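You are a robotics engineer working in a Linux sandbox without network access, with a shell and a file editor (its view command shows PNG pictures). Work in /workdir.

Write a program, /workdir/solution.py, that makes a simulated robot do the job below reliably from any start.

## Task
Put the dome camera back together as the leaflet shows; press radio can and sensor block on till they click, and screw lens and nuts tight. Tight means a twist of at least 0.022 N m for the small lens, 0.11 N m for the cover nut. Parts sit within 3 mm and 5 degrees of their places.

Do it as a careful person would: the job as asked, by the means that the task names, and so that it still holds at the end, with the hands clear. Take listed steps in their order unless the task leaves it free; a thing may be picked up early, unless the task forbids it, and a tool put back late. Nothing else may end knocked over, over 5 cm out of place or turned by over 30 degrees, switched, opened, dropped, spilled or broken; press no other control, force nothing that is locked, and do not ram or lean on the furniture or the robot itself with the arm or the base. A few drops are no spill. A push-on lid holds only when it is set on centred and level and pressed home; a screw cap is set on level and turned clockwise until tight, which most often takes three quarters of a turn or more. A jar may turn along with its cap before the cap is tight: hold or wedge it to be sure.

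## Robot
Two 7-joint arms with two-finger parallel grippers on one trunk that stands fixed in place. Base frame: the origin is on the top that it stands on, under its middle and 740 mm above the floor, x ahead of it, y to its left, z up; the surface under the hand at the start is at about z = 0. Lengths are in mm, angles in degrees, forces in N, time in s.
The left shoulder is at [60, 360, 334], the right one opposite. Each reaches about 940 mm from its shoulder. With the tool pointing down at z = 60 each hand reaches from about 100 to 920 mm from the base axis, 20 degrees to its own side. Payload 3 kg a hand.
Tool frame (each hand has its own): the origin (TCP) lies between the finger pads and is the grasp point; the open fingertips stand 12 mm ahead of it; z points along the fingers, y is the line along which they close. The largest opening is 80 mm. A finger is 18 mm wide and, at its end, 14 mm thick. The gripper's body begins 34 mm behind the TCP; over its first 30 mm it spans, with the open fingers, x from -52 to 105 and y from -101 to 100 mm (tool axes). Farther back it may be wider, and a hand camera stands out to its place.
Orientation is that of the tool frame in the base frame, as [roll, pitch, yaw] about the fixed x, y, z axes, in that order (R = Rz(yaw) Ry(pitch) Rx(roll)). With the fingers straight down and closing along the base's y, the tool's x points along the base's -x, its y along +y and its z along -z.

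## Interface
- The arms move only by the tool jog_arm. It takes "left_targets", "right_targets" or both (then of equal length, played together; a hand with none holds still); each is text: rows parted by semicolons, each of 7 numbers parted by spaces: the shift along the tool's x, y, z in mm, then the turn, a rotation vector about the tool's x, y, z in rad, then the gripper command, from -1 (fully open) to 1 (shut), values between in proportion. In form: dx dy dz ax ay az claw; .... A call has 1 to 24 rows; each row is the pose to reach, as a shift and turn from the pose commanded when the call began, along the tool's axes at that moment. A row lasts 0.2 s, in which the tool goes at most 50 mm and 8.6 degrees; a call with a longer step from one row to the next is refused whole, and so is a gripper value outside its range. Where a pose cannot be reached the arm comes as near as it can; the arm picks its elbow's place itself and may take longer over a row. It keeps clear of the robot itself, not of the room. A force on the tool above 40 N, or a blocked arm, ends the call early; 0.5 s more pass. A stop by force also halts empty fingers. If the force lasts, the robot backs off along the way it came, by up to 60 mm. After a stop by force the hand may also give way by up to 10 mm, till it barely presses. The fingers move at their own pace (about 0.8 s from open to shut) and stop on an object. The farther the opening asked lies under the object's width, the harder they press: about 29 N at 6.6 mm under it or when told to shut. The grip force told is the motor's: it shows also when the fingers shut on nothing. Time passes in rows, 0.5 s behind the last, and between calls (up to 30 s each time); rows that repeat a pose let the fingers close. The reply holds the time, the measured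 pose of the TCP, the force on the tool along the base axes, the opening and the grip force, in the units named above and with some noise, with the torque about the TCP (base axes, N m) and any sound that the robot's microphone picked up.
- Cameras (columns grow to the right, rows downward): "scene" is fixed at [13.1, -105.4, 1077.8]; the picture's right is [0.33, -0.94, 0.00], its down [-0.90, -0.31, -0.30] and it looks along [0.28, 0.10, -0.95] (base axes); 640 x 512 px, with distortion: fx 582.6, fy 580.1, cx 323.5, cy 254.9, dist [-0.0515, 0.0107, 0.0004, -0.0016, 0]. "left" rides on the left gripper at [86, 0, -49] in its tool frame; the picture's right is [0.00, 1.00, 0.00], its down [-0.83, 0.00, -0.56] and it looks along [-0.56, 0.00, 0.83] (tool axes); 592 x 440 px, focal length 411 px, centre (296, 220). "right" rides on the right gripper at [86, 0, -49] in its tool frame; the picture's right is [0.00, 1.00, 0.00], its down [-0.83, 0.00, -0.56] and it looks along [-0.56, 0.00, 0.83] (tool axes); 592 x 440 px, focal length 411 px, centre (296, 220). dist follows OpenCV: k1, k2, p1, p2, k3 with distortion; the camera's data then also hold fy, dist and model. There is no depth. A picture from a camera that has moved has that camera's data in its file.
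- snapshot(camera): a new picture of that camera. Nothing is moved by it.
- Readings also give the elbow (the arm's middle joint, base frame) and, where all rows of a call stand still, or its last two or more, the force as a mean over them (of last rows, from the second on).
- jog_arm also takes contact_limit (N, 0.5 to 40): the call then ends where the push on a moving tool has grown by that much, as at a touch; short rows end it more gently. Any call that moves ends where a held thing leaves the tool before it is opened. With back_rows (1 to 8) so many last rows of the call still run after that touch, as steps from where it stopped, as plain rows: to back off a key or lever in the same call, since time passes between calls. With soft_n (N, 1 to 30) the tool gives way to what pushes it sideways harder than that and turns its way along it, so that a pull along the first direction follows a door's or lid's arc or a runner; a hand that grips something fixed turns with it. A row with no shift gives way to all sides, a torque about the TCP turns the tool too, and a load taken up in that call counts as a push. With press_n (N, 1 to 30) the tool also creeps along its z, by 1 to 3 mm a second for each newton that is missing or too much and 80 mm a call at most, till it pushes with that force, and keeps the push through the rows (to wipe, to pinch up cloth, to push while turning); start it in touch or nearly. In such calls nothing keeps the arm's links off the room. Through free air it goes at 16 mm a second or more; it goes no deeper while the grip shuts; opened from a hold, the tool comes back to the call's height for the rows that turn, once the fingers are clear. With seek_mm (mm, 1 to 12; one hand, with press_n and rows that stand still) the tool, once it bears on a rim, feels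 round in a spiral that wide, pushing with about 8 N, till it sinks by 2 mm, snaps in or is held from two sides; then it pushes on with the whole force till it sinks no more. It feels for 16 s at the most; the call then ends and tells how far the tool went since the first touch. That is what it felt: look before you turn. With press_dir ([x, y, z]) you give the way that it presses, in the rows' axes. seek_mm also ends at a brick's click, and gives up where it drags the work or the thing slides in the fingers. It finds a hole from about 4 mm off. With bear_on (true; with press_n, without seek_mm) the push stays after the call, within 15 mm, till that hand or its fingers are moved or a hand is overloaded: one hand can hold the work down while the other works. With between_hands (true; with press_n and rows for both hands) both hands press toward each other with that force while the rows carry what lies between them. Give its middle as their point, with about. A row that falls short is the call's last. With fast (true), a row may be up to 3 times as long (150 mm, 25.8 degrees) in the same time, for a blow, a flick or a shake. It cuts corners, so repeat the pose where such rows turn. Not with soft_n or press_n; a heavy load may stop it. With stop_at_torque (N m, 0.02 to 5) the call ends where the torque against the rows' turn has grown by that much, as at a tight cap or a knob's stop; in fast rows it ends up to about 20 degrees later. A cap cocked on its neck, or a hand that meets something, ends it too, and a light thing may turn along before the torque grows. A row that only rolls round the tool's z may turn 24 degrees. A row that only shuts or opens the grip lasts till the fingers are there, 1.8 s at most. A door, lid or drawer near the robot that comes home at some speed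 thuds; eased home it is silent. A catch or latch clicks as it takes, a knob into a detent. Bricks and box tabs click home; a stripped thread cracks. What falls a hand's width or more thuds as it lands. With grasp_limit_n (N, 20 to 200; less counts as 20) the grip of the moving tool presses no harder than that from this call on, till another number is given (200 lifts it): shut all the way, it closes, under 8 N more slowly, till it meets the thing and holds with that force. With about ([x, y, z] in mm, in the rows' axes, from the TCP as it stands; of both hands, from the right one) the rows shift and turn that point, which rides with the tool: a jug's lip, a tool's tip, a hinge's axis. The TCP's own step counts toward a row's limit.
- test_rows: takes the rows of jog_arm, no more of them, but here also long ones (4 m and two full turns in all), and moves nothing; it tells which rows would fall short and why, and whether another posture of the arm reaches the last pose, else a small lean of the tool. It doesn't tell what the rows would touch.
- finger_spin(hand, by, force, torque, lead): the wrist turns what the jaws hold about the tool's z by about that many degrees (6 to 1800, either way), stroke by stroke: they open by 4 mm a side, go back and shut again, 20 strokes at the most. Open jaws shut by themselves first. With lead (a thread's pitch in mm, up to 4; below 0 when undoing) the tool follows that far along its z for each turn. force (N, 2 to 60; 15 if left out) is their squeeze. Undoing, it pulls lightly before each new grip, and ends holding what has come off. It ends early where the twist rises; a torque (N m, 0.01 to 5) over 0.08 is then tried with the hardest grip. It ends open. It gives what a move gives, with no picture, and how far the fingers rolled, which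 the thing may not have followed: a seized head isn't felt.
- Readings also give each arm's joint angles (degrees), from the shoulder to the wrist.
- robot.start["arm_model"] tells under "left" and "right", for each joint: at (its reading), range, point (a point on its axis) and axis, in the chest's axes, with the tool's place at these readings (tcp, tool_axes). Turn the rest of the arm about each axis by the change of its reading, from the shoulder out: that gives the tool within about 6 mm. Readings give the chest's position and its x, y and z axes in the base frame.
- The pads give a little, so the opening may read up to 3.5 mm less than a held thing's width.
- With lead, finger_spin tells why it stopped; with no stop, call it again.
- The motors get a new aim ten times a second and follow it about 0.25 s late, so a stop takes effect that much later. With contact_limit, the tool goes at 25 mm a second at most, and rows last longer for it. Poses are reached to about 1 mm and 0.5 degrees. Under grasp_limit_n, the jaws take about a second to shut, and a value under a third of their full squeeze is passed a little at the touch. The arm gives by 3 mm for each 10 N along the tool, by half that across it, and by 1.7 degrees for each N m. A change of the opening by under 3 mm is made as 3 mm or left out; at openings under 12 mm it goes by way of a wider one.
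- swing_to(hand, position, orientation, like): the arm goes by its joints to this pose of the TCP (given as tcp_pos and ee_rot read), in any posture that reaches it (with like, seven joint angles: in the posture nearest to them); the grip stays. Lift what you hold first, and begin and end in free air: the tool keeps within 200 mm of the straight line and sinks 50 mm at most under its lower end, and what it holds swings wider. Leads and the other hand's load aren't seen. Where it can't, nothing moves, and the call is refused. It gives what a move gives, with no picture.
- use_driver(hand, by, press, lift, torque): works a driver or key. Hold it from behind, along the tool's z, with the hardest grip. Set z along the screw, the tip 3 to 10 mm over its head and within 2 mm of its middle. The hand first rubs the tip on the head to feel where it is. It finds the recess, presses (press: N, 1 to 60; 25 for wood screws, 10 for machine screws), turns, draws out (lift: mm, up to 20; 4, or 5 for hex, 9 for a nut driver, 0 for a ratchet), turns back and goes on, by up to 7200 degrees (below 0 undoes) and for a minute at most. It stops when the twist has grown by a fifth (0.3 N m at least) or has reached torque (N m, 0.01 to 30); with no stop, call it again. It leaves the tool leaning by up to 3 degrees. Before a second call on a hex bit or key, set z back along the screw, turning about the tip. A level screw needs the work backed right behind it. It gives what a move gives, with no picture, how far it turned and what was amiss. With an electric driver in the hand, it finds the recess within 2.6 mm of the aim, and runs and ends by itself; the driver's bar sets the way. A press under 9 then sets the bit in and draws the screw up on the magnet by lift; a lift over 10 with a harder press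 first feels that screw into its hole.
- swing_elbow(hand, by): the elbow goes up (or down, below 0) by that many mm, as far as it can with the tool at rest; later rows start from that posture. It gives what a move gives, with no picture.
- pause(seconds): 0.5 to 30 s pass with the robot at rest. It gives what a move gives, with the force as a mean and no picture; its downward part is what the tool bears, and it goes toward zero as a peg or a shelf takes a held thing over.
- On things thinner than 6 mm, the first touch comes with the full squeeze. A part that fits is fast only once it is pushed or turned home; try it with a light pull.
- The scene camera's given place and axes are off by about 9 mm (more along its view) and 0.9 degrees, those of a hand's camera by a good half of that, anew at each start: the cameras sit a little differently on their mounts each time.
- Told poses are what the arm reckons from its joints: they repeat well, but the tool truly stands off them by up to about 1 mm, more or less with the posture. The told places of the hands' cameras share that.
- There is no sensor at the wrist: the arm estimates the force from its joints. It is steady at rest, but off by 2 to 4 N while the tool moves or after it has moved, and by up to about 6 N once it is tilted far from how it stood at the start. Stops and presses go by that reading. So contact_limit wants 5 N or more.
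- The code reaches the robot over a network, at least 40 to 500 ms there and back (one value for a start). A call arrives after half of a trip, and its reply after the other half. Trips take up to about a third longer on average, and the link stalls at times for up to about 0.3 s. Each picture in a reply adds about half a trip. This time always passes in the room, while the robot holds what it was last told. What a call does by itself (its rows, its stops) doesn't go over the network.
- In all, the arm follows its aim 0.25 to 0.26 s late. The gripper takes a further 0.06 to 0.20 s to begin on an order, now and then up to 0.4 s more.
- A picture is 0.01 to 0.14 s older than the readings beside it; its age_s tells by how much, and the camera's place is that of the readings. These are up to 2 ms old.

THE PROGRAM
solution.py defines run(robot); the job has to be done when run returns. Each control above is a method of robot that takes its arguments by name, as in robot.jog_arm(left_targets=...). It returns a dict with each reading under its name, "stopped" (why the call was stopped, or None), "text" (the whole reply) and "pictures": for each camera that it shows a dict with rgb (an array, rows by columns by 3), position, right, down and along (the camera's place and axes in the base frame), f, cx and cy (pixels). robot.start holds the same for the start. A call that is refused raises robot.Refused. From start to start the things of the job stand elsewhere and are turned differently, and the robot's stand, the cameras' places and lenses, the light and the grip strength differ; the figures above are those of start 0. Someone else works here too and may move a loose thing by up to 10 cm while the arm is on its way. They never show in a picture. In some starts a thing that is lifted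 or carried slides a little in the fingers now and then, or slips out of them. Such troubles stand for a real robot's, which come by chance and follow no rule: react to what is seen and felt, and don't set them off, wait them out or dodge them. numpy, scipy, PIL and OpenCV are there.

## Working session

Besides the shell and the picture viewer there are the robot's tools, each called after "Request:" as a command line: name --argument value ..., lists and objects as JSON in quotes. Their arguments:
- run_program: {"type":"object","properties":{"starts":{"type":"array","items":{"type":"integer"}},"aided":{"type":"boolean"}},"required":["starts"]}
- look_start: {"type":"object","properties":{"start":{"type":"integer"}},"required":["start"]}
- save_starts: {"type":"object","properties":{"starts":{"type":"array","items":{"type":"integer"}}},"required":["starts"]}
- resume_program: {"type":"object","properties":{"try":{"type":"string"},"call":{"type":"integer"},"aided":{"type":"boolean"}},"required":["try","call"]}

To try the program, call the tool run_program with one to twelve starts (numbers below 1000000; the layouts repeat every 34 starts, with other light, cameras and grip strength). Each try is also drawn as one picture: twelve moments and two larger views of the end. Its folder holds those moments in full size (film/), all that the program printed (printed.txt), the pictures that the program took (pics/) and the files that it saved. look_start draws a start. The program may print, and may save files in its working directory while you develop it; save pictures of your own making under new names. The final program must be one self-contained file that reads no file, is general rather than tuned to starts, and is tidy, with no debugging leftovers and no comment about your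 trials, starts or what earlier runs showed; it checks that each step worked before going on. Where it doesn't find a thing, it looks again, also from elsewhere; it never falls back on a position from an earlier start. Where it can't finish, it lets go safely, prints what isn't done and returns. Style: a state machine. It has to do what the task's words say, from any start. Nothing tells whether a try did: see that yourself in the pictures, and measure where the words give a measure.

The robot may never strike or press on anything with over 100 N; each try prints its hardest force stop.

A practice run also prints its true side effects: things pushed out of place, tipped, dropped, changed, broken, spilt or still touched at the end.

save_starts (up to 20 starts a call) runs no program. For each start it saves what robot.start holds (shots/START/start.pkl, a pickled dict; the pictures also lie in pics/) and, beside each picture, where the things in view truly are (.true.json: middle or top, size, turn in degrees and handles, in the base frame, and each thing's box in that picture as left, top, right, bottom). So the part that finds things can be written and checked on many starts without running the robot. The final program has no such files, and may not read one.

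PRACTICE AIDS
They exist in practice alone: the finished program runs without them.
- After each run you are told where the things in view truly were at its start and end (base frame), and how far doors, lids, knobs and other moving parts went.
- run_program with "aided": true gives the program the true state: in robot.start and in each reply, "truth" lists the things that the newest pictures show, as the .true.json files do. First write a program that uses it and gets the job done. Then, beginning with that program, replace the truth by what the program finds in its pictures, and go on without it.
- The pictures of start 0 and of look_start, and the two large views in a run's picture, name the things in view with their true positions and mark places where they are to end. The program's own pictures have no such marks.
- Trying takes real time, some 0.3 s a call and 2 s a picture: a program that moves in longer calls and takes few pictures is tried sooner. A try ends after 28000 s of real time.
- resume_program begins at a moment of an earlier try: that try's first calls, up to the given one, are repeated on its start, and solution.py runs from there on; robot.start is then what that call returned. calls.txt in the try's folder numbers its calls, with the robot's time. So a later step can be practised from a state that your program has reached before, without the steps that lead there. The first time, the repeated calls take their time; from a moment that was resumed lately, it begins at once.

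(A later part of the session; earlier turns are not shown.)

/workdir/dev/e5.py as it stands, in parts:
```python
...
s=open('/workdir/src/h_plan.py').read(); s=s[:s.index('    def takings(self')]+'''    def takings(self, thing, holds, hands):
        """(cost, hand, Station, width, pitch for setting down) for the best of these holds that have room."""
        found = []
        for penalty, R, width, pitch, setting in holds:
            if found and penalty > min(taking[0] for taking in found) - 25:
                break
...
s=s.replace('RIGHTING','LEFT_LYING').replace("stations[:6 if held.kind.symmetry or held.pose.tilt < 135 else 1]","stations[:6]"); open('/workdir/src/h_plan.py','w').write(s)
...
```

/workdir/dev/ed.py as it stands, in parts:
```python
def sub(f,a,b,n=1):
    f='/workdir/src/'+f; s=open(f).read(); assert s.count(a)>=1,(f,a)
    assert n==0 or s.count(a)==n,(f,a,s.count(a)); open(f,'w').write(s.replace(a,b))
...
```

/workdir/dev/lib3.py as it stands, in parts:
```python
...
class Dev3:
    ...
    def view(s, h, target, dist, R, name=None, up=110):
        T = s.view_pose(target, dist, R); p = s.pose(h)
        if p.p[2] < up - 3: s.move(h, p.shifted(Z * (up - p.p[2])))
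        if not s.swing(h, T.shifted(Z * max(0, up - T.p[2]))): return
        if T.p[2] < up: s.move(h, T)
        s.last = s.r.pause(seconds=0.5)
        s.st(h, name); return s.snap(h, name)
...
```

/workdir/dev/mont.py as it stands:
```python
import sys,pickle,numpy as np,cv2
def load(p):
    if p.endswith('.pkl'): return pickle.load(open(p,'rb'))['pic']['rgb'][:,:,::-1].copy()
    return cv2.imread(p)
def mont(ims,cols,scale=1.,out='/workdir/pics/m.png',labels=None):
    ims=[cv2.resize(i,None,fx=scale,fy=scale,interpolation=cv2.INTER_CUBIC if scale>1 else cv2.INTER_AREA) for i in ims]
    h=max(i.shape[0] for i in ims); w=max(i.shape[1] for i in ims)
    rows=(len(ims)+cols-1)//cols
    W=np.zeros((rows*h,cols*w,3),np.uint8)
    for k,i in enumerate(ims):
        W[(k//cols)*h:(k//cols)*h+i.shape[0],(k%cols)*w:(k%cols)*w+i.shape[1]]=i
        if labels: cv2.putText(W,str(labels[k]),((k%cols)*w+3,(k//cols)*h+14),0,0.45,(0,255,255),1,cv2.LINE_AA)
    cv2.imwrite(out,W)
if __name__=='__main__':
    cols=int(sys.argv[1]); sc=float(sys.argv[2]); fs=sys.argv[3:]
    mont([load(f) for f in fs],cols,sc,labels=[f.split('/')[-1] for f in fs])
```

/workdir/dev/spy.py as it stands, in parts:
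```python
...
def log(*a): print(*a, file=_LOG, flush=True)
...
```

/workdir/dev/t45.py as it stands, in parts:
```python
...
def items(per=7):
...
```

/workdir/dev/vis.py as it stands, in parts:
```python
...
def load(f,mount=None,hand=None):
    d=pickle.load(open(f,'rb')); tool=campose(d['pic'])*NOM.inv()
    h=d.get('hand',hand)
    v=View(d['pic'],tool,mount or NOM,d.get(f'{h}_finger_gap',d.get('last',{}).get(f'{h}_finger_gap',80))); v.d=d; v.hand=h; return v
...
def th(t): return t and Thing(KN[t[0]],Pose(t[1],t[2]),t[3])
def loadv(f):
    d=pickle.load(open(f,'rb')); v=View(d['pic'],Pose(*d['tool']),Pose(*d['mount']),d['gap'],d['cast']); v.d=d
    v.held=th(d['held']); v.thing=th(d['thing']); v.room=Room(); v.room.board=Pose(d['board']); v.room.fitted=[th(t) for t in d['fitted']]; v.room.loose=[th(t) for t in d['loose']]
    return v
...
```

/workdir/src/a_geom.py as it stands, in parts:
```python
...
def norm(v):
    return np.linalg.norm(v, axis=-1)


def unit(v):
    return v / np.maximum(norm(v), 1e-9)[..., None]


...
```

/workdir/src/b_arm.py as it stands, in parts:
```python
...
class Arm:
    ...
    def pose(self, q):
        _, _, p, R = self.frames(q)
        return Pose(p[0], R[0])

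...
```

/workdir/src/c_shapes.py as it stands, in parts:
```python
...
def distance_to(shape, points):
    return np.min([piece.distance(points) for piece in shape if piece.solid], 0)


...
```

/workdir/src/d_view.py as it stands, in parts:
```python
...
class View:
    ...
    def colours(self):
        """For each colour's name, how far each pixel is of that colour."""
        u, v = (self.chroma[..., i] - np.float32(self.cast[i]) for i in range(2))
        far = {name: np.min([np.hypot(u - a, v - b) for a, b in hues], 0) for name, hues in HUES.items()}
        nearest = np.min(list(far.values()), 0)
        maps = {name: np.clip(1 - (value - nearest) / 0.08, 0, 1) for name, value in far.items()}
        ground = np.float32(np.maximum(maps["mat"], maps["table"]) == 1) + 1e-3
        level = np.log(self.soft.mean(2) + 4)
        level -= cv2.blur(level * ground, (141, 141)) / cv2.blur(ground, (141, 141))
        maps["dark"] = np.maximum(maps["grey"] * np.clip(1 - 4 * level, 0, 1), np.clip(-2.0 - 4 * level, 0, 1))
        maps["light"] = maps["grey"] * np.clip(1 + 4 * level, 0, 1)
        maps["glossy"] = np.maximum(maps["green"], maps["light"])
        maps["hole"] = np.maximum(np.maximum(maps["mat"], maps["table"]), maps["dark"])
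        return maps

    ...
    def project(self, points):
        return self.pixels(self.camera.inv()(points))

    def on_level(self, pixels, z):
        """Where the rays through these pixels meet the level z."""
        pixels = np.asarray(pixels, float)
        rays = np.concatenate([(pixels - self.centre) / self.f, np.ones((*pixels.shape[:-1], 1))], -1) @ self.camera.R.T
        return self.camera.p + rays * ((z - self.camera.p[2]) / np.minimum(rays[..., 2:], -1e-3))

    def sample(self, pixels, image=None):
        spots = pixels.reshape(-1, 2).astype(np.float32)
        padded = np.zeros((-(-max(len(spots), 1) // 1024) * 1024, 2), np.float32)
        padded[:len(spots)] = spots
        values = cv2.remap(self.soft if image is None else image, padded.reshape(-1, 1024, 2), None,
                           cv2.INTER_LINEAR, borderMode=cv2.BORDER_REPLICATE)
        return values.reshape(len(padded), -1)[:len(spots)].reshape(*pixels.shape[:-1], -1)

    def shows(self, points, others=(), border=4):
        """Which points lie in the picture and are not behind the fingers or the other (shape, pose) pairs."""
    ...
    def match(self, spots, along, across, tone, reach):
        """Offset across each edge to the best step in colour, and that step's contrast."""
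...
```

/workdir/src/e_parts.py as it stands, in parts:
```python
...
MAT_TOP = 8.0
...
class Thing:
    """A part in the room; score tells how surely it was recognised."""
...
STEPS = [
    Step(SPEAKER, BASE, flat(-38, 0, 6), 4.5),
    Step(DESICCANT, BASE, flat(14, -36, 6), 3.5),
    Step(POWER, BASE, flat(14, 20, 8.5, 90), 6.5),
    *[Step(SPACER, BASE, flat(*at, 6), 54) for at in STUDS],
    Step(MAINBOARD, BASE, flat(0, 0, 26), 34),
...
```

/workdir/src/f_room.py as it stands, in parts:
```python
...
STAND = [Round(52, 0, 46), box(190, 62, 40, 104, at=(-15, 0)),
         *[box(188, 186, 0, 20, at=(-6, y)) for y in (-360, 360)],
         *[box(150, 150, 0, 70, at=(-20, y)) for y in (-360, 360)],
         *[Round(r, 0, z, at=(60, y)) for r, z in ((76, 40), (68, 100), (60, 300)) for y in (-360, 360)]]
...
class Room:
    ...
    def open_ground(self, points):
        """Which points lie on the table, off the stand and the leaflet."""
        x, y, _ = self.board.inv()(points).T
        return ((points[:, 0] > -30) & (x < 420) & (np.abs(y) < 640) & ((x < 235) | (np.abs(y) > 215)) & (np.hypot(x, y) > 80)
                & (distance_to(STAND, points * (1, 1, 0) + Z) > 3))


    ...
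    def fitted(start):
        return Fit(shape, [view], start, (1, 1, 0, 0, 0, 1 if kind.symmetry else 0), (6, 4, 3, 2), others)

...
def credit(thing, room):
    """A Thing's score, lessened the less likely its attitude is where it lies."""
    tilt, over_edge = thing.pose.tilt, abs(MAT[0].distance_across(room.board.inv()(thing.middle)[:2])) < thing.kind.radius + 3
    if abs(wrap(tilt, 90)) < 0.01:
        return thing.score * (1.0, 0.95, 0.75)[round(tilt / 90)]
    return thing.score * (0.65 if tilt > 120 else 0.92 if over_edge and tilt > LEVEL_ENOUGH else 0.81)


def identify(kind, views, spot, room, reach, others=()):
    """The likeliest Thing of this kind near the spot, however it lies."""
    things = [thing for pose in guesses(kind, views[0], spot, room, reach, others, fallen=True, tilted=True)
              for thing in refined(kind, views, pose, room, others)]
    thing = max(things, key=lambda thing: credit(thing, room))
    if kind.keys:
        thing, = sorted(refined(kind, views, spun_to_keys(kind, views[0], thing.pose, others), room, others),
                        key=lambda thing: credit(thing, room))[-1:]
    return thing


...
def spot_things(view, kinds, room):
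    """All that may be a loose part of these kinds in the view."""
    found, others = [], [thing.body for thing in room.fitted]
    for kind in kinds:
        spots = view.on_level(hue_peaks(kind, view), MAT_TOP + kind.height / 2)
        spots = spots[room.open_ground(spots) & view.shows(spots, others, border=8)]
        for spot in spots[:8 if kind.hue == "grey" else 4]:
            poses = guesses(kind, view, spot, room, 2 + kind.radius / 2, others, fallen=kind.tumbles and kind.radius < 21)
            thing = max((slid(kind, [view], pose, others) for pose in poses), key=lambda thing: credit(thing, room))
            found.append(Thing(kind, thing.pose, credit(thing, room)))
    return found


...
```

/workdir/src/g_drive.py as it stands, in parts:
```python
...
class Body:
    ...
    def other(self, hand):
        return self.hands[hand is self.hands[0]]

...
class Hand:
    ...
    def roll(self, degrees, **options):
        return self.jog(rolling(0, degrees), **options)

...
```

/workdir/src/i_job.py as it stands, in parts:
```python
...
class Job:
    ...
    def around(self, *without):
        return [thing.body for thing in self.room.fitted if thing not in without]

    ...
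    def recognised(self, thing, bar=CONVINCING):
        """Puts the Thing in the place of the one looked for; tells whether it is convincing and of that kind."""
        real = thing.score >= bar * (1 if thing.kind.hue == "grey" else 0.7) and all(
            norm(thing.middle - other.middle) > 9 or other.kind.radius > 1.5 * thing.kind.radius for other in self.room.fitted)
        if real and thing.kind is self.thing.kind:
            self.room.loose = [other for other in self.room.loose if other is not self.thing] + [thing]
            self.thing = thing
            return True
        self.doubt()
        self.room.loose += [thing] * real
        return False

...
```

```bash
cd /workdir/dev; cat > t47.py <<'EOF'
from vis import *
import random
def surround(thing, view):
    pixels = view.project(thing.pose(thing.kind.skin))
    hull = cv2.convexHull(np.float32(pixels))[:, 0]
    middle = view.project(thing.middle)
    dense = np.vstack([np.linspace(a, b, 1 + int(norm(b - a) / 2), endpoint=False) for a, b in zip(hull, np.roll(hull, -1, 0))])
    px = 3.5*view.f/norm(thing.middle-view.camera.p)+2
    ring = dense + px * unit(dense - middle)
    g = np.maximum(view.colours['mat'], view.colours['table'])
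    return float(view.sample(ring, g).mean())
if __name__=='__main__':
  random.seed(1)
  out=[]
  for run in ['025_start17','025_start2','025_start24','025_start31']:
    fs=[f for f in sorted(glob.glob(f'../runs/{run}/v*.pkl'))]
    sel=[]
    for f in fs:
        d=pickle.load(open(f,'rb'))
        if d['state'] in('survey','search','inspect') : sel.append((f,d['state'],d['step']))
    a=[s for s in sel if s[1]=='survey']; b=[s for s in sel if s[1]=='search' and s[2]==17]
    for f,st,step in a+random.sample(b,min(10,len(b))):
        v=loadv(f); kinds=[k for k in dict.fromkeys(s.kind for s in STEPS[step:]) if k.hue=='grey']
        for t in spot_things(v,kinds,v.room):
            if t.score>0.42:
                tr=[x for x in (v.d['truth'] or []) if norm(np.array(x['centre'][:2])-t.middle[:2])<12]
                out.append((f[8:],t.kind.name,t.middle.round(),round(t.pose.tilt),round(t.score,2),round(surround(t,v),2),[x['name'] for x in tr]))
  pickle.dump(out,open('/tmp/sur.pkl','wb'))
  for o in sorted(out,key=lambda o:o[5]):
    if o[5]<0.8: print(*o)
  print(len(out))
EOF
time python3 t47.py
```

```text
025_start17/v018.pkl radio can [ 196. -243.   17.] 90 0.78 0.0 ['infrared ring']
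025_start17/v018.pkl cover nut [ 194. -240.   18.] 90 0.51 0.0 ['infrared ring']
025_start17/v019.pkl cover nut [ 194. -245.   18.] 90 0.52 0.0 ['infrared ring']
025_start2/v017.pkl cover nut [ 247. -189.   18.] 90 0.54 0.0 ['infrared ring']
025_start2/v018.pkl radio can [ 246. -191.   17.] 90 0.78 0.0 ['infrared ring']
025_start2/v018.pkl cover nut [ 244. -188.   18.] 90 0.62 0.0 ['infrared ring']
025_start24/v017.pkl radio can [ 192. -142.   17.] 90 0.74 0.0 ['infrared ring']
025_start24/v017.pkl small lens [ 188. -143.   17.] 90 0.43 0.0 ['infrared ring']
025_start24/v017.pkl cover nut [ 192. -143.   18.] 90 0.63 0.0 ['infrared ring']
025_start24/v018.pkl radio can [ 195. -143.   17.] 90 0.77 0.0 ['infrared ring']
025_start31/v015.pkl radio can [ 244. -198.   17.] 90 0.75 0.0 ['infrared ring']
025_start31/v015.pkl small lens [ 244. -201.   17.] 90 0.83 0.0 ['infrared ring']
025_start31/v015.pkl cover nut [ 243. -197.   18.] 90 0.7 0.0 ['infrared ring']
025_start31/v018.pkl radio can [ 245. -190.   17.] 90 0.73 0.0 ['infrared ring']
025_start31/v018.pkl cover nut [ 243. -188.   18.] 90 0.56 0.0 ['infrared ring']
025_start2/v017.pkl radio can [ 246. -190.   14.] 0 0.68 0.01 ['infrared ring']
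025_start24/v018.pkl cover nut [ 192. -141.   18.] 90 0.53 0.01 ['infrared ring']
025_start2/v014.pkl lens hood [193. 267.  21.] 90 0.52 0.03 ['power board']
025_start17/v019.pkl radio can [ 193. -243.   14.] 0 0.65 0.05 ['infrared ring']
025_start24/v017.pkl lens hood [ 193. -147.   22.] 90 0.5 0.09 ['infrared ring']
025_start17/v016.pkl small lens [279. 149.  17.] 90 1.09 0.1 ['camera mainboard']
025_start2/v016.pkl lens hood [324. 208.  12.] 180 0.44 0.11 []
025_start17/v014.pkl small lens [278. 146.  17.] 180 0.6 0.12 ['camera mainboard']
025_start2/v014.pkl small lens [194. 274.  17.] 90 0.59 0.14 ['power board']
025_start2/v016.pkl small lens [327. 198.  17.] 180 0.57 0.14 []
025_start2/v016.pkl cover nut [327. 200.  18.] 90 0.59 0.15 []
025_start17/v015.pkl small lens [128. 157.  17.] 90 0.48 0.16 ['power board']
025_start24/v016.pkl small lens [282. 247.  17.] 180 0.68 0.16 ['camera mainboard']
025_start31/v016.pkl loudspeaker [334. 198.  22.] 90 0.44 0.16 ['camera mainboard']
025_start2/v014.pkl cover nut [192. 273.  18.] 90 0.46 0.17 ['power board']
025_start17/v014.pkl cover nut [279. 146.  18.] 90 0.55 0.18 ['camera mainboard']
025_start17/v017.pkl lens hood [ 326. -449.   22.] 90 0.5 0.18 []
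025_start31/v016.pkl small lens [330. 199.  17.] 180 0.64 0.18 ['camera mainboard']
025_start24/v016.pkl loudspeaker [284. 247.  22.] 90 0.48 0.19 ['camera mainboard']
025_start24/v153.pkl cover nut [580. 239.  10.] 90 0.56 0.19 []
025_start24/v157.pkl cover nut [607. 210.  10.] 90 0.48 0.21 []
025_start31/v016.pkl cover nut [331. 201.  18.] 90 0.64 0.21 ['camera mainboard']
025_start31/v015.pkl lens hood [ 235. -194.   22.] 90 0.75 0.22 ['infrared ring']
025_start2/v013.pkl cover nut [591. 157.  10.] 90 0.57 0.24 []
025_start24/v153.pkl cover nut [581. 216.  10.] 90 0.8 0.25 []
025_start17/v016.pkl cover nut [ 492. -254.    7.] 0 0.45 0.26 []
025_start2/v018.pkl cover nut [ 105. -437.   10.] 90 0.47 0.28 []
025_start24/v016.pkl cover nut [282. 249.  18.] 90 0.59 0.28 ['camera mainboard']
025_start24/v013.pkl cover nut [329. 106.  18.] 90 0.48 0.29 ['sensor block']
025_start31/v014.pkl small lens [164. 238.   9.] 90 0.61 0.29 ['power board']
025_start31/v014.pkl small lens [164. 239.   9.] 90 0.6 0.29 ['power board']
025_start24/v134.pkl cover nut [486. -89.  10.] 90 0.43 0.3 []
025_start31/v016.pkl radio can [533. -86.   6.] 0 0.43 0.3 []
025_start17/v017.pkl cover nut [ 317. -452.   18.] 90 0.51 0.31 []
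025_start24/v138.pkl cover nut [484. 138.  10.] 90 0.46 0.31 []
025_start2/v192.pkl cover nut [ 642. -284.   10.] 90 0.67 0.32 []
025_start24/v019.pkl cover nut [  97. -439.   10.] 90 0.49 0.32 []
025_start24/v123.pkl cover nut [485. -14.  10.] 90 0.57 0.32 []
025_start24/v117.pkl cover nut [483. -85.  10.] 90 0.46 0.33 []
025_start17/v017.pkl radio can [ 312. -454.   14.] 0 0.64 0.34 []
025_start2/v017.pkl cover nut [ 384. -454.   18.] 90 0.47 0.34 []
025_start2/v125.pkl cover nut [621. 176.  10.] 90 0.44 0.34 []
025_start17/v016.pkl radio can [ 489. -253.    6.] 0 0.47 0.35 []
025_start2/v125.pkl cover nut [623. 177.  10.] 90 0.44 0.35 []
025_start2/v125.pkl cover nut [621. 176.  10.] 90 0.44 0.35 []
025_start2/v113.pkl cover nut [694. 181.  10.] 90 0.57 0.35 []
025_start24/v014.pkl cover nut [ 95. 511.  10.] 90 0.49 0.35 []
025_start24/v145.pkl cover nut [620. 238.  10.] 90 0.45 0.35 []
025_start24/v145.pkl cover nut [633. 242.  10.] 90 0.48 0.35 []
025_start24/v123.pkl cover nut [591. 224.  10.] 90 0.43 0.35 []
025_start31/v015.pkl cover nut [167. 234.  10.] 90 0.56 0.35 ['power board']
025_start17/v019.pkl cover nut [ 250. -366.   18.] 90 0.46 0.36 []
025_start24/v016.pkl cover nut [242. 251.  18.] 90 0.44 0.36 []
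025_start31/v015.pkl cover nut [ 64. 273.   7.] 0 0.56 0.36 []
025_start31/v018.pkl loudspeaker [ 302. -193.   22.] 90 0.42 0.36 ['lens hood']
025_start17/v141.pkl cover nut [435. 524.  10.] 90 0.55 0.37 []
025_start2/v192.pkl cover nut [ 540. -164.   10.] 90 0.43 0.37 []
025_start24/v014.pkl radio can [ 96. 513.   9.] 90 0.63 0.37 []
025_start24/v020.pkl small lens [ 202. -155.   17.] 180 0.44 0.37 []
025_start24/v153.pkl cover nut [486. 192.  10.] 90 0.48 0.37 []
025_start24/v153.pkl cover nut [485. 142.  15.] 90 0.48 0.37 []
025_start17/v014.pkl cover nut [315.  28.  18.] 90 0.68 0.38 ['small loudspeaker']
025_start17/v019.pkl radio can [ 248. -445.   14.] 0 0.46 0.38 []
025_start17/v019.pkl radio can [ 249. -369.   14.] 0 0.6 0.38 []
025_start17/v020.pkl lens hood [ 528. -332.   14.] 90 0.67 0.38 []
025_start17/v170.pkl cover nut [545. 525.  10.] 90 0.48 0.38 []
025_start2/v018.pkl lens hood [49. 66. 14.] 90 0.8 0.38 []
025_start24/v019.pkl radio can [  93. -472.    6.] 0 0.79 0.38 []
025_start24/v019.pkl radio can [  97. -449.    6.] 0 0.76 0.38 []
025_start24/v019.pkl cover nut [  92. -472.   10.] 90 0.51 0.38 []
025_start31/v017.pkl radio can [ 310. -190.   17.] 90 0.71 0.38 ['lens hood']
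025_start17/v141.pkl cover nut [-21. 526.  10.] 90 0.54 0.39 []
025_start31/v020.pkl cover nut [ 307. -187.   15.] 0 0.6 0.39 ['lens hood']
025_start17/v176.pkl cover nut [485. 526.  10.] 90 0.57 0.4 []
025_start17/v205.pkl cover nut [500. 526.  10.] 90 0.52 0.4 []
025_start2/v018.pkl small lens [45. 71.  9.] 90 0.55 0.4 []
025_start2/v019.pkl cover nut [ 302. -382.   18.] 90 0.5 0.4 []
025_start24/v150.pkl cover nut [484. -14.  10.] 90 0.63 0.4 []
025_start31/v013.pkl cover nut [463. 144.  15.] 0 0.49 0.4 ['sensor block']
025_start31/v018.pkl small lens [ 303. -189.   17.] 0 0.64 0.4 ['lens hood']
025_start2/v014.pkl radio can [ 54. 480.   6.] 0 0.47 0.41 []
025_start2/v018.pkl cover nut [49. 34. 10.] 90 0.55 0.41 []
025_start24/v014.pkl radio can [245. 198.  17.] 90 0.52 0.41 []
025_start31/v018.pkl cover nut [ 304. -190.   15.] 0 0.78 0.41 ['lens hood']
025_start17/v014.pkl loudspeaker [124. 156.  14.] 90 0.61 0.42 ['power board']
025_start17/v020.pkl lens hood [ 201. -237.   22.] 90 0.43 0.42 ['infrared ring']
025_start17/v205.pkl cover nut [556. 525.  10.] 90 0.54 0.42 []
025_start2/v013.pkl cover nut [487. 110.  15.] 0 0.51 0.42 ['sensor block']
025_start2/v014.pkl cover nut [ 53. 479.  10.] 90 0.54 0.42 []
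025_start2/v018.pkl loudspeaker [47. 38. 14.] 90 0.58 0.42 []
025_start2/v018.pkl cover nut [47. 76. 10.] 90 0.72 0.42 []
025_start17/v176.pkl cover nut [146. 527.  10.] 90 0.46 0.43 []
025_start17/v176.pkl cover nut [616. 525.  10.] 90 0.49 0.43 []
025_start17/v141.pkl cover nut [195. 525.  10.] 90 0.51 0.43 []
025_start17/v141.pkl cover nut [320. 525.  10.] 90 0.57 0.43 []
025_start17/v141.pkl cover nut [181. 525.  10.] 90 0.67 0.43 []
025_start17/v141.pkl cover nut [162. 525.  10.] 90 0.65 0.43 []
025_start2/v013.pkl radio can [551. 155.   6.] 0 0.81 0.43 []
025_start2/v013.pkl small lens [588. 162.   9.] 90 0.65 0.43 []
025_start24/v013.pkl small lens [323. 109.  17.] 90 0.42 0.43 ['sensor block']
025_start24/v020.pkl loudspeaker [ 490. -212.   14.] 90 0.46 0.43 []
025_start24/v157.pkl cover nut [485. 188.  10.] 90 0.49 0.43 []
025_start24/v131.pkl cover nut [ 484. -212.   10.] 90 0.52 0.43 []
025_start31/v013.pkl radio can [521.  28.  14.] 0 0.47 0.43 []
025_start2/v019.pkl small lens [ 234. -183.   17.] 180 0.45 0.44 []
025_start2/v020.pkl lens hood [ 249. -195.   12.] 180 0.57 0.44 ['infrared ring']
025_start2/v174.pkl cover nut [86. 19. 10.] 90 0.6 0.44 []
025_start24/v014.pkl loudspeaker [107. 156.  14.] 90 0.48 0.44 ['power board']
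025_start24/v014.pkl lens hood [ 98. 515.  14.] 90 0.48 0.44 []
025_start24/v019.pkl lens hood [  90. -512.   14.] 90 0.53 0.44 []
025_start31/v015.pkl loudspeaker [ 46. -27.  14.] 90 0.57 0.44 []
025_start17/v019.pkl lens hood [ 191. -246.   12.] 180 0.45 0.45 ['infrared ring']
025_start17/v141.pkl cover nut [223. 525.  10.] 90 0.47 0.45 []
025_start17/v141.pkl cover nut [111. 523.  10.] 90 0.59 0.45 []
025_start2/v019.pkl cover nut [ 243. -433.   18.] 90 0.42 0.45 []
025_start2/v020.pkl small lens [ 253. -201.   17.] 180 0.45 0.45 []
025_start24/v017.pkl radio can [ 265. -142.   14.] 0 0.81 0.45 ['lens hood']
025_start24/v123.pkl cover nut [533. 208.  10.] 90 0.5 0.45 []
025_start31/v018.pkl loudspeaker [44. 60. 14.] 90 0.53 0.45 []
025_start17/v020.pkl cover nut [ 529. -334.   10.] 90 0.49 0.46 []
025_start17/v176.pkl cover nut [569. 526.  10.] 90 0.49 0.46 []
025_start2/v018.pkl lens hood [50. 37. 14.] 90 0.68 0.46 []
025_start2/v125.pkl cover nut [579. 163.  10.] 90 0.46 0.46 []
025_start24/v015.pkl loudspeaker [320. 116.  22.] 90 0.58 0.46 ['sensor block']
025_start24/v017.pkl lens hood [ 498. -311.   14.] 90 0.57 0.46 []
025_start31/v013.pkl lens hood [532. 151.  21.] 90 0.51 0.46 []
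025_start31/v014.pkl lens hood [ 61. 475.  14.] 90 0.51 0.46 []
025_start31/v019.pkl small lens [ 231. -192.   17.] 180 0.57 0.46 []
025_start17/v020.pkl loudspeaker [ 495. -330.   14.] 90 0.43 0.47 []
025_start17/v020.pkl radio can [ 494. -327.    6.] 0 0.73 0.47 []
025_start17/v020.pkl cover nut [ 491. -328.   10.] 90 0.52 0.47 []
025_start2/v015.pkl loudspeaker [ 47. -32.  14.] 90 0.58 0.47 []
025_start2/v125.pkl cover nut [569. 161.  10.] 90 0.46 0.47 []
025_start24/v015.pkl loudspeaker [ 65. -50.  14.] 90 0.6 0.47 []
025_start24/v150.pkl cover nut [532. 209.  10.] 90 0.46 0.47 []
025_start31/v017.pkl lens hood [ 253. -191.   12.] 180 0.49 0.47 ['infrared ring']
025_start17/v170.pkl cover nut [483. 521.  10.] 90 0.57 0.48 []
025_start2/v019.pkl small lens [ 232. -189.   17.] 0 0.53 0.48 []
025_start24/v013.pkl small lens [331. 122.  17.] 180 0.46 0.48 ['sensor block']
025_start24/v014.pkl cover nut [242. 198.  15.] 0 0.52 0.48 []
025_start24/v018.pkl lens hood [65. 51. 14.] 90 0.83 0.48 []
025_start24/v018.pkl cover nut [ 180. -138.   18.] 90 0.45 0.48 []
025_start24/v020.pkl lens hood [ 202. -147.   12.] 180 0.72 0.48 ['infrared ring']
025_start24/v155.pkl cover nut [479.  58.  12.] 90 0.49 0.48 []
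025_start31/v015.pkl lens hood [ 46. -29.  14.] 90 0.57 0.48 []
025_start31/v018.pkl cover nut [45. 66. 10.] 90 0.57 0.48 []
025_start17/v170.pkl cover nut [261. 522.  10.] 90 0.58 0.49 []
025_start2/v115.pkl cover nut [570. 159.  10.] 90 0.42 0.49 []
025_start24/v015.pkl small lens [319. 112.  17.] 180 0.47 0.49 ['sensor block']
025_start24/v145.pkl cover nut [484. 193.  10.] 90 0.44 0.49 []
025_start17/v015.pkl small lens [58. 31.  9.] 90 0.5 0.5 []
025_start17/v015.pkl cover nut [ 59. -22.   7.] 0 0.48 0.5 []
025_start17/v017.pkl lens hood [ 203. -242.   12.] 180 0.56 0.5 ['infrared ring']
025_start17/v020.pkl lens hood [ 202. -247.   12.] 180 0.61 0.5 ['infrared ring']
025_start2/v013.pkl small lens [479. 118.  17.] 180 0.48 0.5 ['sensor block']
025_start2/v015.pkl lens hood [ 50. -32.  14.] 90 0.59 0.5 []
025_start2/v018.pkl loudspeaker [48. 75. 14.] 90 0.63 0.5 []
025_start24/v015.pkl lens hood [ 66. -51.  14.] 90 0.83 0.5 []
025_start31/v018.pkl lens hood [46. 62. 14.] 90 0.63 0.5 []
025_start2/v015.pkl small lens [ 234. -178.   17.] 90 0.53 0.51 []
025_start2/v015.pkl lens hood [ 240. -182.   12.] 180 0.69 0.51 ['infrared ring']
025_start24/v123.pkl cover nut [553. 213.  10.] 90 0.49 0.51 []
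025_start31/v016.pkl small lens [ 369. -196.   17.] 90 0.5 0.51 []
025_start17/v269.pkl cover nut [ 71. -38.  10.] 90 0.45 0.52 []
025_start17/v269.pkl cover nut [66. 17. 10.] 90 0.55 0.52 []
025_start2/v013.pkl cover nut [544. 157.  10.] 90 0.59 0.52 []
025_start2/v015.pkl small lens [184. 262.   9.] 90 0.51 0.52 []
025_start2/v015.pkl cover nut [292. 155.  18.] 90 0.56 0.52 []
025_start2/v020.pkl cover nut [ 254. -203.   18.] 90 0.44 0.52 []
025_start24/v123.pkl cover nut [485. 194.  10.] 90 0.47 0.52 []
025_start31/v013.pkl loudspeaker [532. 150.  21.] 90 0.56 0.52 []
025_start17/v015.pkl loudspeaker [ 63. -14.  14.] 90 0.48 0.53 []
025_start17/v015.pkl lens hood [ 64. -14.  14.] 90 0.72 0.53 []
025_start17/v015.pkl cover nut [ 185. -230.   18.] 90 0.44 0.53 []
025_start17/v020.pkl loudspeaker [ 527. -338.   14.] 90 0.43 0.53 []
025_start24/v016.pkl cover nut [ 196. -124.   18.] 90 0.47 0.53 []
025_start31/v016.pkl lens hood [ 384. -196.   22.] 90 0.74 0.53 []
025_start31/v016.pkl cover nut [458.  22.  15.] 0 0.57 0.53 ['small loudspeaker']
025_start17/v170.pkl cover nut [298. 525.  10.] 90 0.5 0.54 []
025_start2/v015.pkl cover nut [183. 258.  10.] 90 0.52 0.54 []
025_start2/v161.pkl cover nut [77. -5.  7.] 0 0.51 0.54 []
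025_start2/v167.pkl cover nut [224. -36.  18.] 90 0.49 0.54 []
025_start24/v018.pkl lens hood [66. 16. 14.] 90 0.76 0.54 []
025_start24/v018.pkl cover nut [62. 61. 10.] 90 0.54 0.54 []
025_start31/v018.pkl cover nut [45. 34. 10.] 90 0.52 0.54 []
025_start24/v015.pkl cover nut [243. 200.  18.] 90 0.42 0.55 []
025_start24/v016.pkl small lens [ 200. -127.   17.] 90 0.45 0.55 []
025_start24/v134.pkl cover nut [ 486. -209.   10.] 90 0.47 0.55 []
025_start2/v167.pkl cover nut [ 71. -17.  10.] 90 0.44 0.56 []
025_start24/v015.pkl lens hood [250. 204.  12.] 180 0.43 0.56 []
025_start31/v014.pkl cover nut [183. 229.  10.] 90 0.45 0.56 []
025_start31/v015.pkl cover nut [ 231. -178.   18.] 90 0.43 0.56 []
025_start31/v018.pkl small lens [ 305. -187.   17.] 90 0.47 0.56 ['lens hood']
025_start17/v014.pkl cover nut [128. 149.  10.] 90 0.5 0.57 []
025_start17/v015.pkl cover nut [62. 32. 10.] 90 0.48 0.57 []
025_start17/v020.pkl lens hood [ 499. -341.   14.] 90 0.42 0.57 []
025_start2/v013.pkl cover nut [296. 250.  15.] 0 0.5 0.57 []
025_start24/v014.pkl lens hood [111. 174.  14.] 90 0.51 0.57 []
025_start24/v018.pkl loudspeaker [63. 55. 14.] 90 0.54 0.57 []
025_start24/v018.pkl radio can [ 253. -144.   14.] 0 0.76 0.57 ['lens hood']
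025_start31/v013.pkl radio can [532. 146.  14.] 0 1.03 0.57 []
025_start31/v013.pkl cover nut [529. 148.  18.] 90 0.69 0.57 []
025_start31/v016.pkl cover nut [ 392. -206.   18.] 90 0.58 0.57 []
025_start17/v015.pkl loudspeaker [63. 27. 14.] 90 0.49 0.58 []
025_start17/v015.pkl small lens [ 193. -227.   17.] 90 0.51 0.58 []
025_start2/v013.pkl radio can [294. 247.  14.] 90 0.49 0.58 []
025_start2/v014.pkl small lens [186. 260.  17.] 90 0.45 0.58 []
025_start2/v017.pkl small lens [ 355. -311.   17.] 180 0.81 0.58 ['lens hood']
025_start24/v015.pkl cover nut [318. 115.  18.] 90 0.48 0.58 ['sensor block']
025_start31/v016.pkl radio can [458.  26.  14.] 90 0.62 0.58 ['small loudspeaker']
025_start31/v016.pkl radio can [237.  81.  14.] 90 0.58 0.58 []
025_start31/v020.pkl lens hood [ 365. -208.   22.] 90 0.54 0.58 []
025_start17/v014.pkl lens hood [124. 153.  14.] 90 0.7 0.59 []
025_start17/v015.pkl lens hood [65. 27. 14.] 90 0.62 0.59 []
025_start17/v016.pkl cover nut [317.  29.  15.] 0 0.63 0.59 ['small loudspeaker']
025_start17/v019.pkl cover nut [ 187. -259.   18.] 90 0.43 0.59 []
025_start17/v020.pkl lens hood [ 364. -468.   22.] 90 0.63 0.59 []
025_start2/v016.pkl radio can [374. 323.  14.] 0 0.44 0.59 ['small lens']
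025_start2/v113.pkl cover nut [635. 169.  10.] 90 0.55 0.59 []
025_start24/v014.pkl small lens [ 95. 151.   9.] 90 0.52 0.59 []
025_start31/v013.pkl radio can [305. 251.  14.] 0 0.58 0.59 []
025_start31/v014.pkl radio can [154. 225.   9.] 90 0.47 0.59 []
025_start31/v014.pkl cover nut [156. 225.  10.] 90 0.48 0.59 []
025_start31/v015.pkl small lens [160. 223.   9.] 90 0.48 0.59 []
025_start31/v016.pkl small lens [ 390. -208.   17.] 0 0.64 0.59 []
025_start17/v015.pkl small lens [ 183. -231.   17.] 90 0.57 0.6 []
025_start24/v013.pkl cover nut [334. 123.  18.] 90 0.42 0.6 ['sensor block']
025_start24/v014.pkl cover nut [105. 181.  10.] 90 0.62 0.6 []
025_start24/v015.pkl loudspeaker [ 92. 151.  14.] 90 0.64 0.6 []
025_start24/v017.pkl cover nut [409. -68.  18.] 90 0.56 0.6 ['small loudspeaker']
025_start24/v018.pkl loudspeaker [62.  7. 14.] 90 0.48 0.6 []
025_start24/v020.pkl cover nut [ 267. -149.   18.] 90 0.64 0.6 ['lens hood']
025_start24/v117.pkl cover nut [581. 216.  10.] 90 0.47 0.6 []
025_start17/v014.pkl small lens [131. 145.   9.] 180 0.58 0.61 []
025_start17/v017.pkl lens hood [ 414. -151.   22.] 90 0.58 0.61 []
025_start24/v014.pkl loudspeaker [110. 174.  14.] 90 0.48 0.61 []
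025_start24/v014.pkl cover nut [108. 151.  10.] 90 0.57 0.61 []
025_start24/v020.pkl cover nut [ 260. -139.   15.] 0 0.53 0.61 ['lens hood']
025_start24/v145.pkl cover nut [573. 222.  10.] 90 0.43 0.61 []
025_start24/v150.pkl cover nut [471.  49.  18.] 90 0.44 0.61 []
025_start31/v018.pkl radio can [ 301. -186.   14.] 0 0.62 0.61 ['lens hood']
025_start31/v020.pkl radio can [ 306. -194.   14.] 0 0.76 0.61 ['lens hood']
025_start17/v016.pkl radio can [320.  29.  14.] 90 0.66 0.62 ['small loudspeaker']
025_start2/v014.pkl cover nut [187. 257.  16.] 90 0.43 0.62 []
025_start24/v014.pkl radio can [106. 180.   6.] 90 0.66 0.62 []
025_start24/v014.pkl lens hood [ 93. 155.  14.] 90 0.47 0.62 ['power board']
025_start24/v015.pkl lens hood [ 90. 168.  14.] 90 0.58 0.62 ['power board']
025_start24/v017.pkl radio can [402. -68.  14.] 90 0.65 0.62 ['small loudspeaker']
025_start24/v153.pkl cover nut [472. 116.  10.] 90 0.5 0.62 []
025_start31/v016.pkl loudspeaker [ 388. -199.   22.] 90 0.46 0.62 []
025_start17/v015.pkl cover nut [131. 142.  13.] 90 0.43 0.63 []
025_start24/v013.pkl loudspeaker [316. 278.  22.] 90 0.45 0.63 []
025_start24/v157.pkl cover nut [473. -33.  10.] 90 0.46 0.63 []
025_start31/v013.pkl lens hood [307. 252.  22.] 90 0.44 0.63 []
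025_start31/v017.pkl cover nut [ 315. -195.   18.] 90 0.52 0.63 ['lens hood']
025_start2/v017.pkl radio can [486. -48.  14.] 90 0.46 0.64 ['small loudspeaker']
025_start2/v167.pkl cover nut [ 244. -188.   18.] 90 0.65 0.64 []
025_start24/v017.pkl cover nut [ 268. -143.   18.] 90 0.55 0.64 ['lens hood']
025_start24/v018.pkl small lens [ 254. -142.   17.] 180 0.61 0.64 ['lens hood']
025_start31/v014.pkl cover nut [170. 254.  10.] 90 0.5 0.64 []
025_start17/v013.pkl cover nut [309.  32.  18.] 90 0.57 0.65 ['small loudspeaker']
025_start17/v020.pkl cover nut [ 444. -371.   18.] 90 0.46 0.65 ['lens hood']
025_start24/v018.pkl cover nut [ 251. -144.   18.] 90 0.63 0.65 ['lens hood']
025_start31/v013.pkl cover nut [302. 253.  18.] 90 0.56 0.65 []
025_start2/v016.pkl cover nut [371. 320.  15.] 0 0.87 0.66 ['small lens']
025_start31/v017.pkl lens hood [ 393. -215.   22.] 90 0.43 0.66 []
025_start31/v018.pkl lens hood [ 309. -190.   12.] 0 1.02 0.66 ['lens hood']
025_start17/v017.pkl dome cover [ 305. -409.   30.] 0 1.09 0.67 ['dome cover']
025_start2/v017.pkl radio can [ 354. -313.   14.] 90 0.58 0.67 ['lens hood']
025_start24/v020.pkl radio can [ 262. -143.   14.] 90 0.76 0.67 ['lens hood']
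025_start31/v015.pkl radio can [244.  73.  17.] 90 0.54 0.67 []
025_start17/v262.pkl cover nut [ 197. -237.   18.] 90 0.42 0.68 []
025_start24/v013.pkl lens hood [328. 113.  12.] 180 0.44 0.68 ['sensor block']
025_start31/v017.pkl dome cover [ 392. -408.   30.] 0 1.01 0.7 ['dome cover']
025_start2/v017.pkl cover nut [492. -48.  18.] 90 0.56 0.71 ['small loudspeaker']
025_start24/v020.pkl radio can [ 262. -142.   14.] 90 0.81 0.71 ['lens hood']
025_start31/v017.pkl radio can [ 480. -209.   17.] 90 0.47 0.71 []
025_start17/v013.pkl cover nut [281. 147.  18.] 90 0.8 0.72 ['camera mainboard']
025_start2/v019.pkl loudspeaker [ 185. -175.   22.] 90 0.43 0.72 []
025_start24/v013.pkl loudspeaker [337. 121.  22.] 90 0.53 0.72 ['sensor block']
025_start24/v017.pkl dome cover [ 426. -338.   30.] 0 1.15 0.72 ['dome cover']
025_start31/v015.pkl lens hood [163. 219.  14.] 90 0.6 0.72 []
025_start17/v013.pkl radio can [310.  30.  14.] 90 0.5 0.73 ['small loudspeaker']
025_start17/v013.pkl radio can [297. 190.  14.] 0 0.43 0.73 []
025_start17/v020.pkl radio can [ 440. -367.   14.] 90 0.52 0.73 ['lens hood']
025_start17/v020.pkl small lens [ 442. -369.   17.] 180 0.79 0.73 ['lens hood']
025_start17/v020.pkl cover nut [ 442. -367.   18.] 90 0.52 0.73 ['lens hood']
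025_start2/v020.pkl radio can [ 352. -319.   14.] 90 0.67 0.73 ['lens hood']
025_start17/v013.pkl loudspeaker [293. 193.  22.] 90 0.46 0.74 []
025_start17/v013.pkl radio can [319.  29.  14.] 90 0.49 0.74 ['small loudspeaker']
025_start17/v020.pkl radio can [ 442. -370.   14.] 90 0.73 0.74 ['lens hood']
025_start17/v288.pkl cover nut [ 282. -175.   18.] 90 0.51 0.74 []
025_start2/v020.pkl cover nut [ 353. -314.   15.] 0 0.42 0.74 ['lens hood']
025_start24/v016.pkl radio can [399. -64.  14.] 90 0.44 0.74 ['small loudspeaker']
025_start24/v016.pkl cover nut [408. -62.  18.] 90 0.61 0.74 ['small loudspeaker']
025_start31/v020.pkl lens hood [ 363. -239.   22.] 90 0.56 0.74 []
025_start17/v013.pkl cover nut [293. 192.  18.] 90 0.45 0.75 []
025_start2/v013.pkl loudspeaker [483. 121.  22.] 90 0.57 0.75 []
025_start24/v013.pkl cover nut [191. 139.  18.] 90 0.55 0.75 []
025_start24/v019.pkl cover nut [ 114. -122.   10.] 90 0.77 0.75 ['desiccant block']
025_start31/v014.pkl radio can [235.  82.  14.] 90 0.73 0.75 []
025_start17/v013.pkl loudspeaker [428. 109.  22.] 90 0.53 0.76 ['sensor block']
025_start2/v015.pkl radio can [243.  77.  17.] 90 0.5 0.76 []
025_start2/v020.pkl dome cover [ 313. -453.   30.] 0 1.09 0.76 ['dome cover']
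025_start31/v013.pkl loudspeaker [461. 152.  22.] 90 0.49 0.76 ['sensor block']
025_start31/v014.pkl radio can [199. 282.  17.] 90 0.58 0.76 []
025_start31/v020.pkl lens hood [ 384. -239.   22.] 90 0.5 0.76 []
025_start31/v020.pkl cover nut [ 355. -227.   15.] 0 0.43 0.76 []
025_start17/v015.pkl cover nut [189.  49.  18.] 90 0.47 0.77 ['brass spacer']
025_start17/v017.pkl lens hood [ 392. -182.   22.] 90 0.5 0.77 []
025_start24/v016.pkl lens hood [384.  40.  22.] 90 0.52 0.77 []
025_start24/v017.pkl clear bubble [407.  34.  28.] 0 0.94 0.77 ['black liner']
025_start31/v014.pkl small lens [180. 295.   9.] 180 0.42 0.77 ['desiccant block']
025_start31/v016.pkl loudspeaker [461. 131.  22.] 90 0.42 0.77 ['sensor block']
025_start17/v015.pkl radio can [189.  24.  17.] 90 0.5 0.78 []
025_start2/v016.pkl lens hood [434.  -1.  22.] 90 0.47 0.78 []
025_start31/v020.pkl small lens [ 390. -208.   17.] 90 0.45 0.78 []
025_start17/v016.pkl cover nut [191.  49.  18.] 90 0.45 0.79 ['brass spacer']
025_start17/v016.pkl cover nut [ 426. -145.   18.] 90 0.44 0.79 []
025_start2/v017.pkl cover nut [ 355. -314.   18.] 90 0.57 0.79 ['lens hood']
025_start2/v018.pkl loudspeaker [ 193. -140.   22.] 90 0.43 0.79 []
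025_start24/v013.pkl cover nut [277. 251.  18.] 90 0.77 0.79 ['camera mainboard']
025_start24/v017.pkl lens hood [404.   3.  22.] 90 0.49 0.79 []
025_start24/v018.pkl lens hood [ 325. -152.   22.] 90 0.47 0.79 []
025_start24/v131.pkl cover nut [ 197. -139.   18.] 90 0.48 0.79 []
025_start31/v013.pkl lens hood [460. 141.  12.] 180 0.44 0.79 ['sensor block']
605
real	3m57.996s
user	3m56.355s
sys	0m0.728s
```

```bash
cd /workdir/dev; cat > /tmp/e.py <<'EOF'
from ed import *
F='/workdir/src/f_room.py'
sub(F,'''def identify(kind, views''','''def apartness(thing, view, others):
    """1 if bare ground shows round the Thing, as it does round a loose part, and down to 0 where little does."""
    hull = cv2.convexHull(np.float32(view.project(thing.pose(thing.kind.skin))))[:, 0]
    rim = np.vstack([np.linspace(a, b, 1 + int(norm(b - a) / 2), endpoint=False) for a, b in zip(hull, np.roll(hull, -1, 0))])
    rim += (2 + 3.5 * view.f / norm(thing.middle - view.camera.p)) * unit(rim - view.project(thing.middle))
    ground = view.sample(rim, view.colours["ground"])[:, 0]
    return float(np.interp(np.where(view.shows(view.on_level(rim, MAT_TOP), others), ground, 0.65).mean(), (0.35, 0.65), (0, 1)))


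def identify(kind, views''')
sub(F,'''found.append(Thing(kind, thing.pose, credit(thing, room)))''','''found.append(Thing(kind, thing.pose, credit(thing, room) * apartness(thing, view, others)))''')
sub(F,'''(np.abs(y) < 640)''','''(np.abs(y - 15) < 590)''')
F='/workdir/src/d_view.py'
sub(F,'''        ground = np.float32(np.maximum(maps["mat"], maps["table"]) == 1) + 1e-3
''','''        maps["ground"] = np.maximum(maps["mat"], maps["table"])
        ground = np.float32(maps["ground"] == 1) + 1e-3
''')
sub(F,'''np.maximum(np.maximum(maps["mat"], maps["table"]), maps["dark"])''','''np.maximum(maps["ground"], maps["dark"])''')
F='/workdir/src/i_job.py'
sub(F,'''        real = thing.score >= bar * (1 if thing.kind.hue == "grey" else 0.7) and all(
''','''        score = thing.score * apartness(thing, self.views[0], self.around())
        real = score >= bar * (1 if thing.kind.hue == "grey" else 0.7) and all(
''')
EOF
python3 /tmp/e.py; cat ed.py; grep -n "open_ground" ../src/*.py
cat > t48.py <<'EOF'
from vis import *
import random
# apartness of accepted things at inspect / approach in good runs
lo=[]
for run in sys.argv[1:]:
    fs=sorted(glob.glob(f'../runs/{run}/v*.pkl')); prev=None
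    for f in fs:
        d=pickle.load(open(f,'rb'))
        if d['state']=='approach' and prev:
            t=th(d['thing']); r=[]
            for g in (prev,f):
                v=loadv(g); r.append(round(apartness(t,v,[x.body for x in v.room.fitted]),2))
            if min(r)<1: print(f[8:],t.kind.name,t.middle.round(),round(t.pose.tilt),round(t.score,2),r)
            prev=None
        elif d['state']=='inspect' and not prev: prev=f
        elif d['state']!='inspect': prev=None
EOF
python3 t48.py 025_start31 025_start2 025_start24 025_start17 | head -40
```

```text
def sub(f,a,b,n=1):
    f='/workdir/src/'+f; s=open(f).read(); assert s.count(a)>=1,(f,a)
    assert n==0 or s.count(a)==n,(f,a,s.count(a)); open(f,'w').write(s.replace(a,b))
def between(f,a,b,new):
    f='/workdir/src/'+f; s=open(f).read(); i=s.index(a); j=s.index(b,i+1); open(f,'w').write(s[:i]+new+s[j:])
../src/f_room.py:91:    def open_ground(self, points):
../src/f_room.py:256:        spots = spots[room.open_ground(spots) & view.shows(spots, others, border=8)]Traceback (most recent call last):
  File "/tmp/e.py", line 1, in <module>
    from ed import *
ModuleNotFoundError: No module named 'ed'
Traceback (most recent call last):
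  File "/workdir/dev/t48.py", line 12, in <module>
    v=loadv(g); r.append(round(apartness(t,v,[x.body for x in v.room.fitted]),2))
                               ^^^^^^^^^
NameError: name 'apartness' is not defined
```

```bash
cd /workdir/dev; sed -i "s#/workdir/src/##" /tmp/e.py; PYTHONPATH=. python3 /tmp/e.py; python3 t48.py 025_start31 025_start2 025_start24 025_start17 | head -40
```

```text
025_start2/v112.pkl cover nut [557. 158.  10.] 90 0.55 [0.15, 0.0]
025_start24/v141.pkl cover nut [480. 149.  28.] 56 0.57 [0.0, 0.0]
025_start17/v137.pkl cover nut [142. 521.  10.] 90 0.75 [0.34, 0.4]
025_start17/v143.pkl cover nut [148. 521.  10.] 90 0.63 [0.33, 0.37]
025_start17/v145.pkl cover nut [135. 532.  10.] 90 0.62 [0.0, 1.0]
025_start17/v148.pkl cover nut [ 74. 547.  10.] 90 0.66 [1.0, 0.0]
025_start17/v156.pkl cover nut [147. 522.  10.] 90 0.74 [0.33, 0.38]
025_start17/v161.pkl cover nut [ 76. 548.  10.] 90 0.64 [1.0, 0.0]
025_start17/v166.pkl cover nut [323. 525.   9.] 90 0.73 [0.32, 0.1]
025_start17/v172.pkl cover nut [501. 523.  10.] 92 0.68 [0.27, 1.0]
025_start17/v178.pkl cover nut [565. 523.  10.] 92 0.64 [0.23, 1.0]
025_start17/v187.pkl cover nut [144. 522.  10.] 90 0.76 [0.3, 0.08]
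025_start17/v192.pkl cover nut [ 88. 537.  10.] 90 0.99 [0.0, 1.0]
025_start17/v198.pkl cover nut [  9. 540.  10.] 90 0.7 [0.0, 0.0]
025_start17/v201.pkl cover nut [412. 525.  10.] 90 0.59 [0.09, 1.0]
025_start17/v204.pkl cover nut [553. 523.  10.] 91 0.62 [0.3, 1.0]
025_start17/v207.pkl cover nut [551. 523.   9.] 91 0.63 [0.21, 1.0]
025_start17/v210.pkl cover nut [518. 523.  10.] 91 0.6 [0.26, 1.0]
025_start17/v213.pkl cover nut [557. 523.  10.] 91 0.61 [0.22, 1.0]
025_start17/v219.pkl cover nut [578. 523.  10.] 92 0.62 [0.25, 0.19]
```

```bash
cd /workdir/dev; cat > /tmp/e.py <<'EOF'
from ed import *
F='i_job.py'
sub(F,'''        score = thing.score * apartness(thing, self.views[0], self.around())
        real = score >= bar * (1 if thing.kind.hue == "grey" else 0.7) and all(
            norm(thing.middle - other.middle) > 9 or other.kind.radius > 1.5 * thing.kind.radius for other in self.room.fitted)
''','''        score = thing.score * apartness(thing, self.views[0], self.around()) * self.room.open_ground(thing.middle[None])[0]
        real = score >= bar * (1 if thing.kind.hue == "grey" else 0.7)
''')
sub('f_room.py','''        return ((points[:, 0] > -30) & (x < 420) & (np.abs(y - 15) < 590) & ((x < 235) | (np.abs(y) > 215)) & (np.hypot(x, y) > 80)
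                & (distance_to(STAND, points * (1, 1, 0) + Z) > 3))''','''        return ((points[:, 0] > -30) & (x < 420) & (np.abs(y + 15) < 615) & ((x < 235) | (np.abs(y) > 215))
                & (norm((points - self.fitted[0].pose.p)[:, :2]) > 80) & (distance_to(STAND, points * (1, 1, 0) + Z) > 3))''')
sub('f_room.py','off the stand and the leaflet."""','off the stand, the leaflet and the assembly."""')
EOF
PYTHONPATH=. python3 /tmp/e.py
python3 - <<'EOF'
import glob,re,collections
S=collections.defaultdict(list)
for f in sorted(glob.glob('/workdir/runs/02[0-5]*/log.txt')):
    kind=None
    for l in open(f):
        m=re.match(r'[A-Z_]+ \[(.*)\]',l)
        if m: kind=m.group(1)
        m=re.match(r'\s+found \[(.*?)\] y\S+ t\S+ (\S+)',l)
        if m: S[kind].append((float(m.group(2)),f.split('/')[-2]))
for k,v in S.items(): v.sort(); print(k,len(v),v[:4],'med',v[len(v)//2][0])
EOF
```

```text
loudspeaker 12 [(0.99, '025_start31'), (1.0, '024_start31'), (1.01, '020_start23'), (1.03, '024_start2')] med 1.04
desiccant block 11 [(1.16, '020_start9'), (1.17, '020_start23'), (1.19, '024_start31'), (1.2, '024_start23')] med 1.23
power board 11 [(0.83, '020_start4'), (0.95, '025_start31'), (0.97, '024_start17'), (0.97, '025_start17')] med 0.99
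brass spacer 32 [(0.58, '020_start4'), (0.61, '020_start9'), (0.7, '024_start17'), (0.7, '025_start24')] med 0.8
mainboard 7 [(1.07, '025_start24'), (1.21, '025_start17'), (1.22, '025_start31'), (1.32, '020_start9')] med 1.32
sensor block 7 [(0.9, '020_start9'), (0.9, '025_start31'), (0.93, '020_start4'), (0.95, '025_start2')] med 0.95
radio can 7 [(0.86, '025_start24'), (1.03, '025_start31'), (1.06, '020_start23'), (1.07, '025_start2')] med 1.07
small lens 7 [(0.63, '025_start24'), (0.67, '020_start23'), (0.71, '025_start2'), (0.87, '020_start4')] med 0.87
infrared ring 7 [(0.67, '020_start9'), (0.68, '025_start2'), (0.69, '020_start4'), (0.71, '020_start23')] med 0.71
lens hood 6 [(0.9, '025_start2'), (0.92, '020_start9'), (0.93, '020_start4'), (0.95, '025_start17')] med 0.95
black liner 6 [(0.75, '025_start2'), (0.8, '020_start4'), (0.86, '025_start31'), (0.9, '020_start9')] med 0.9
clear bubble 6 [(1.12, '020_start4'), (1.21, '020_start9'), (1.24, '025_start31'), (1.28, '025_start17')] med 1.28
dome cover 6 [(0.98, '020_start4'), (1.02, '020_start9'), (1.04, '025_start17'), (1.04, '025_start31')] med 1.04
cover nut 14 [(0.57, '025_start2'), (0.59, '025_start31'), (0.69, '025_start24'), (0.69, '025_start31')] med 0.8
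```

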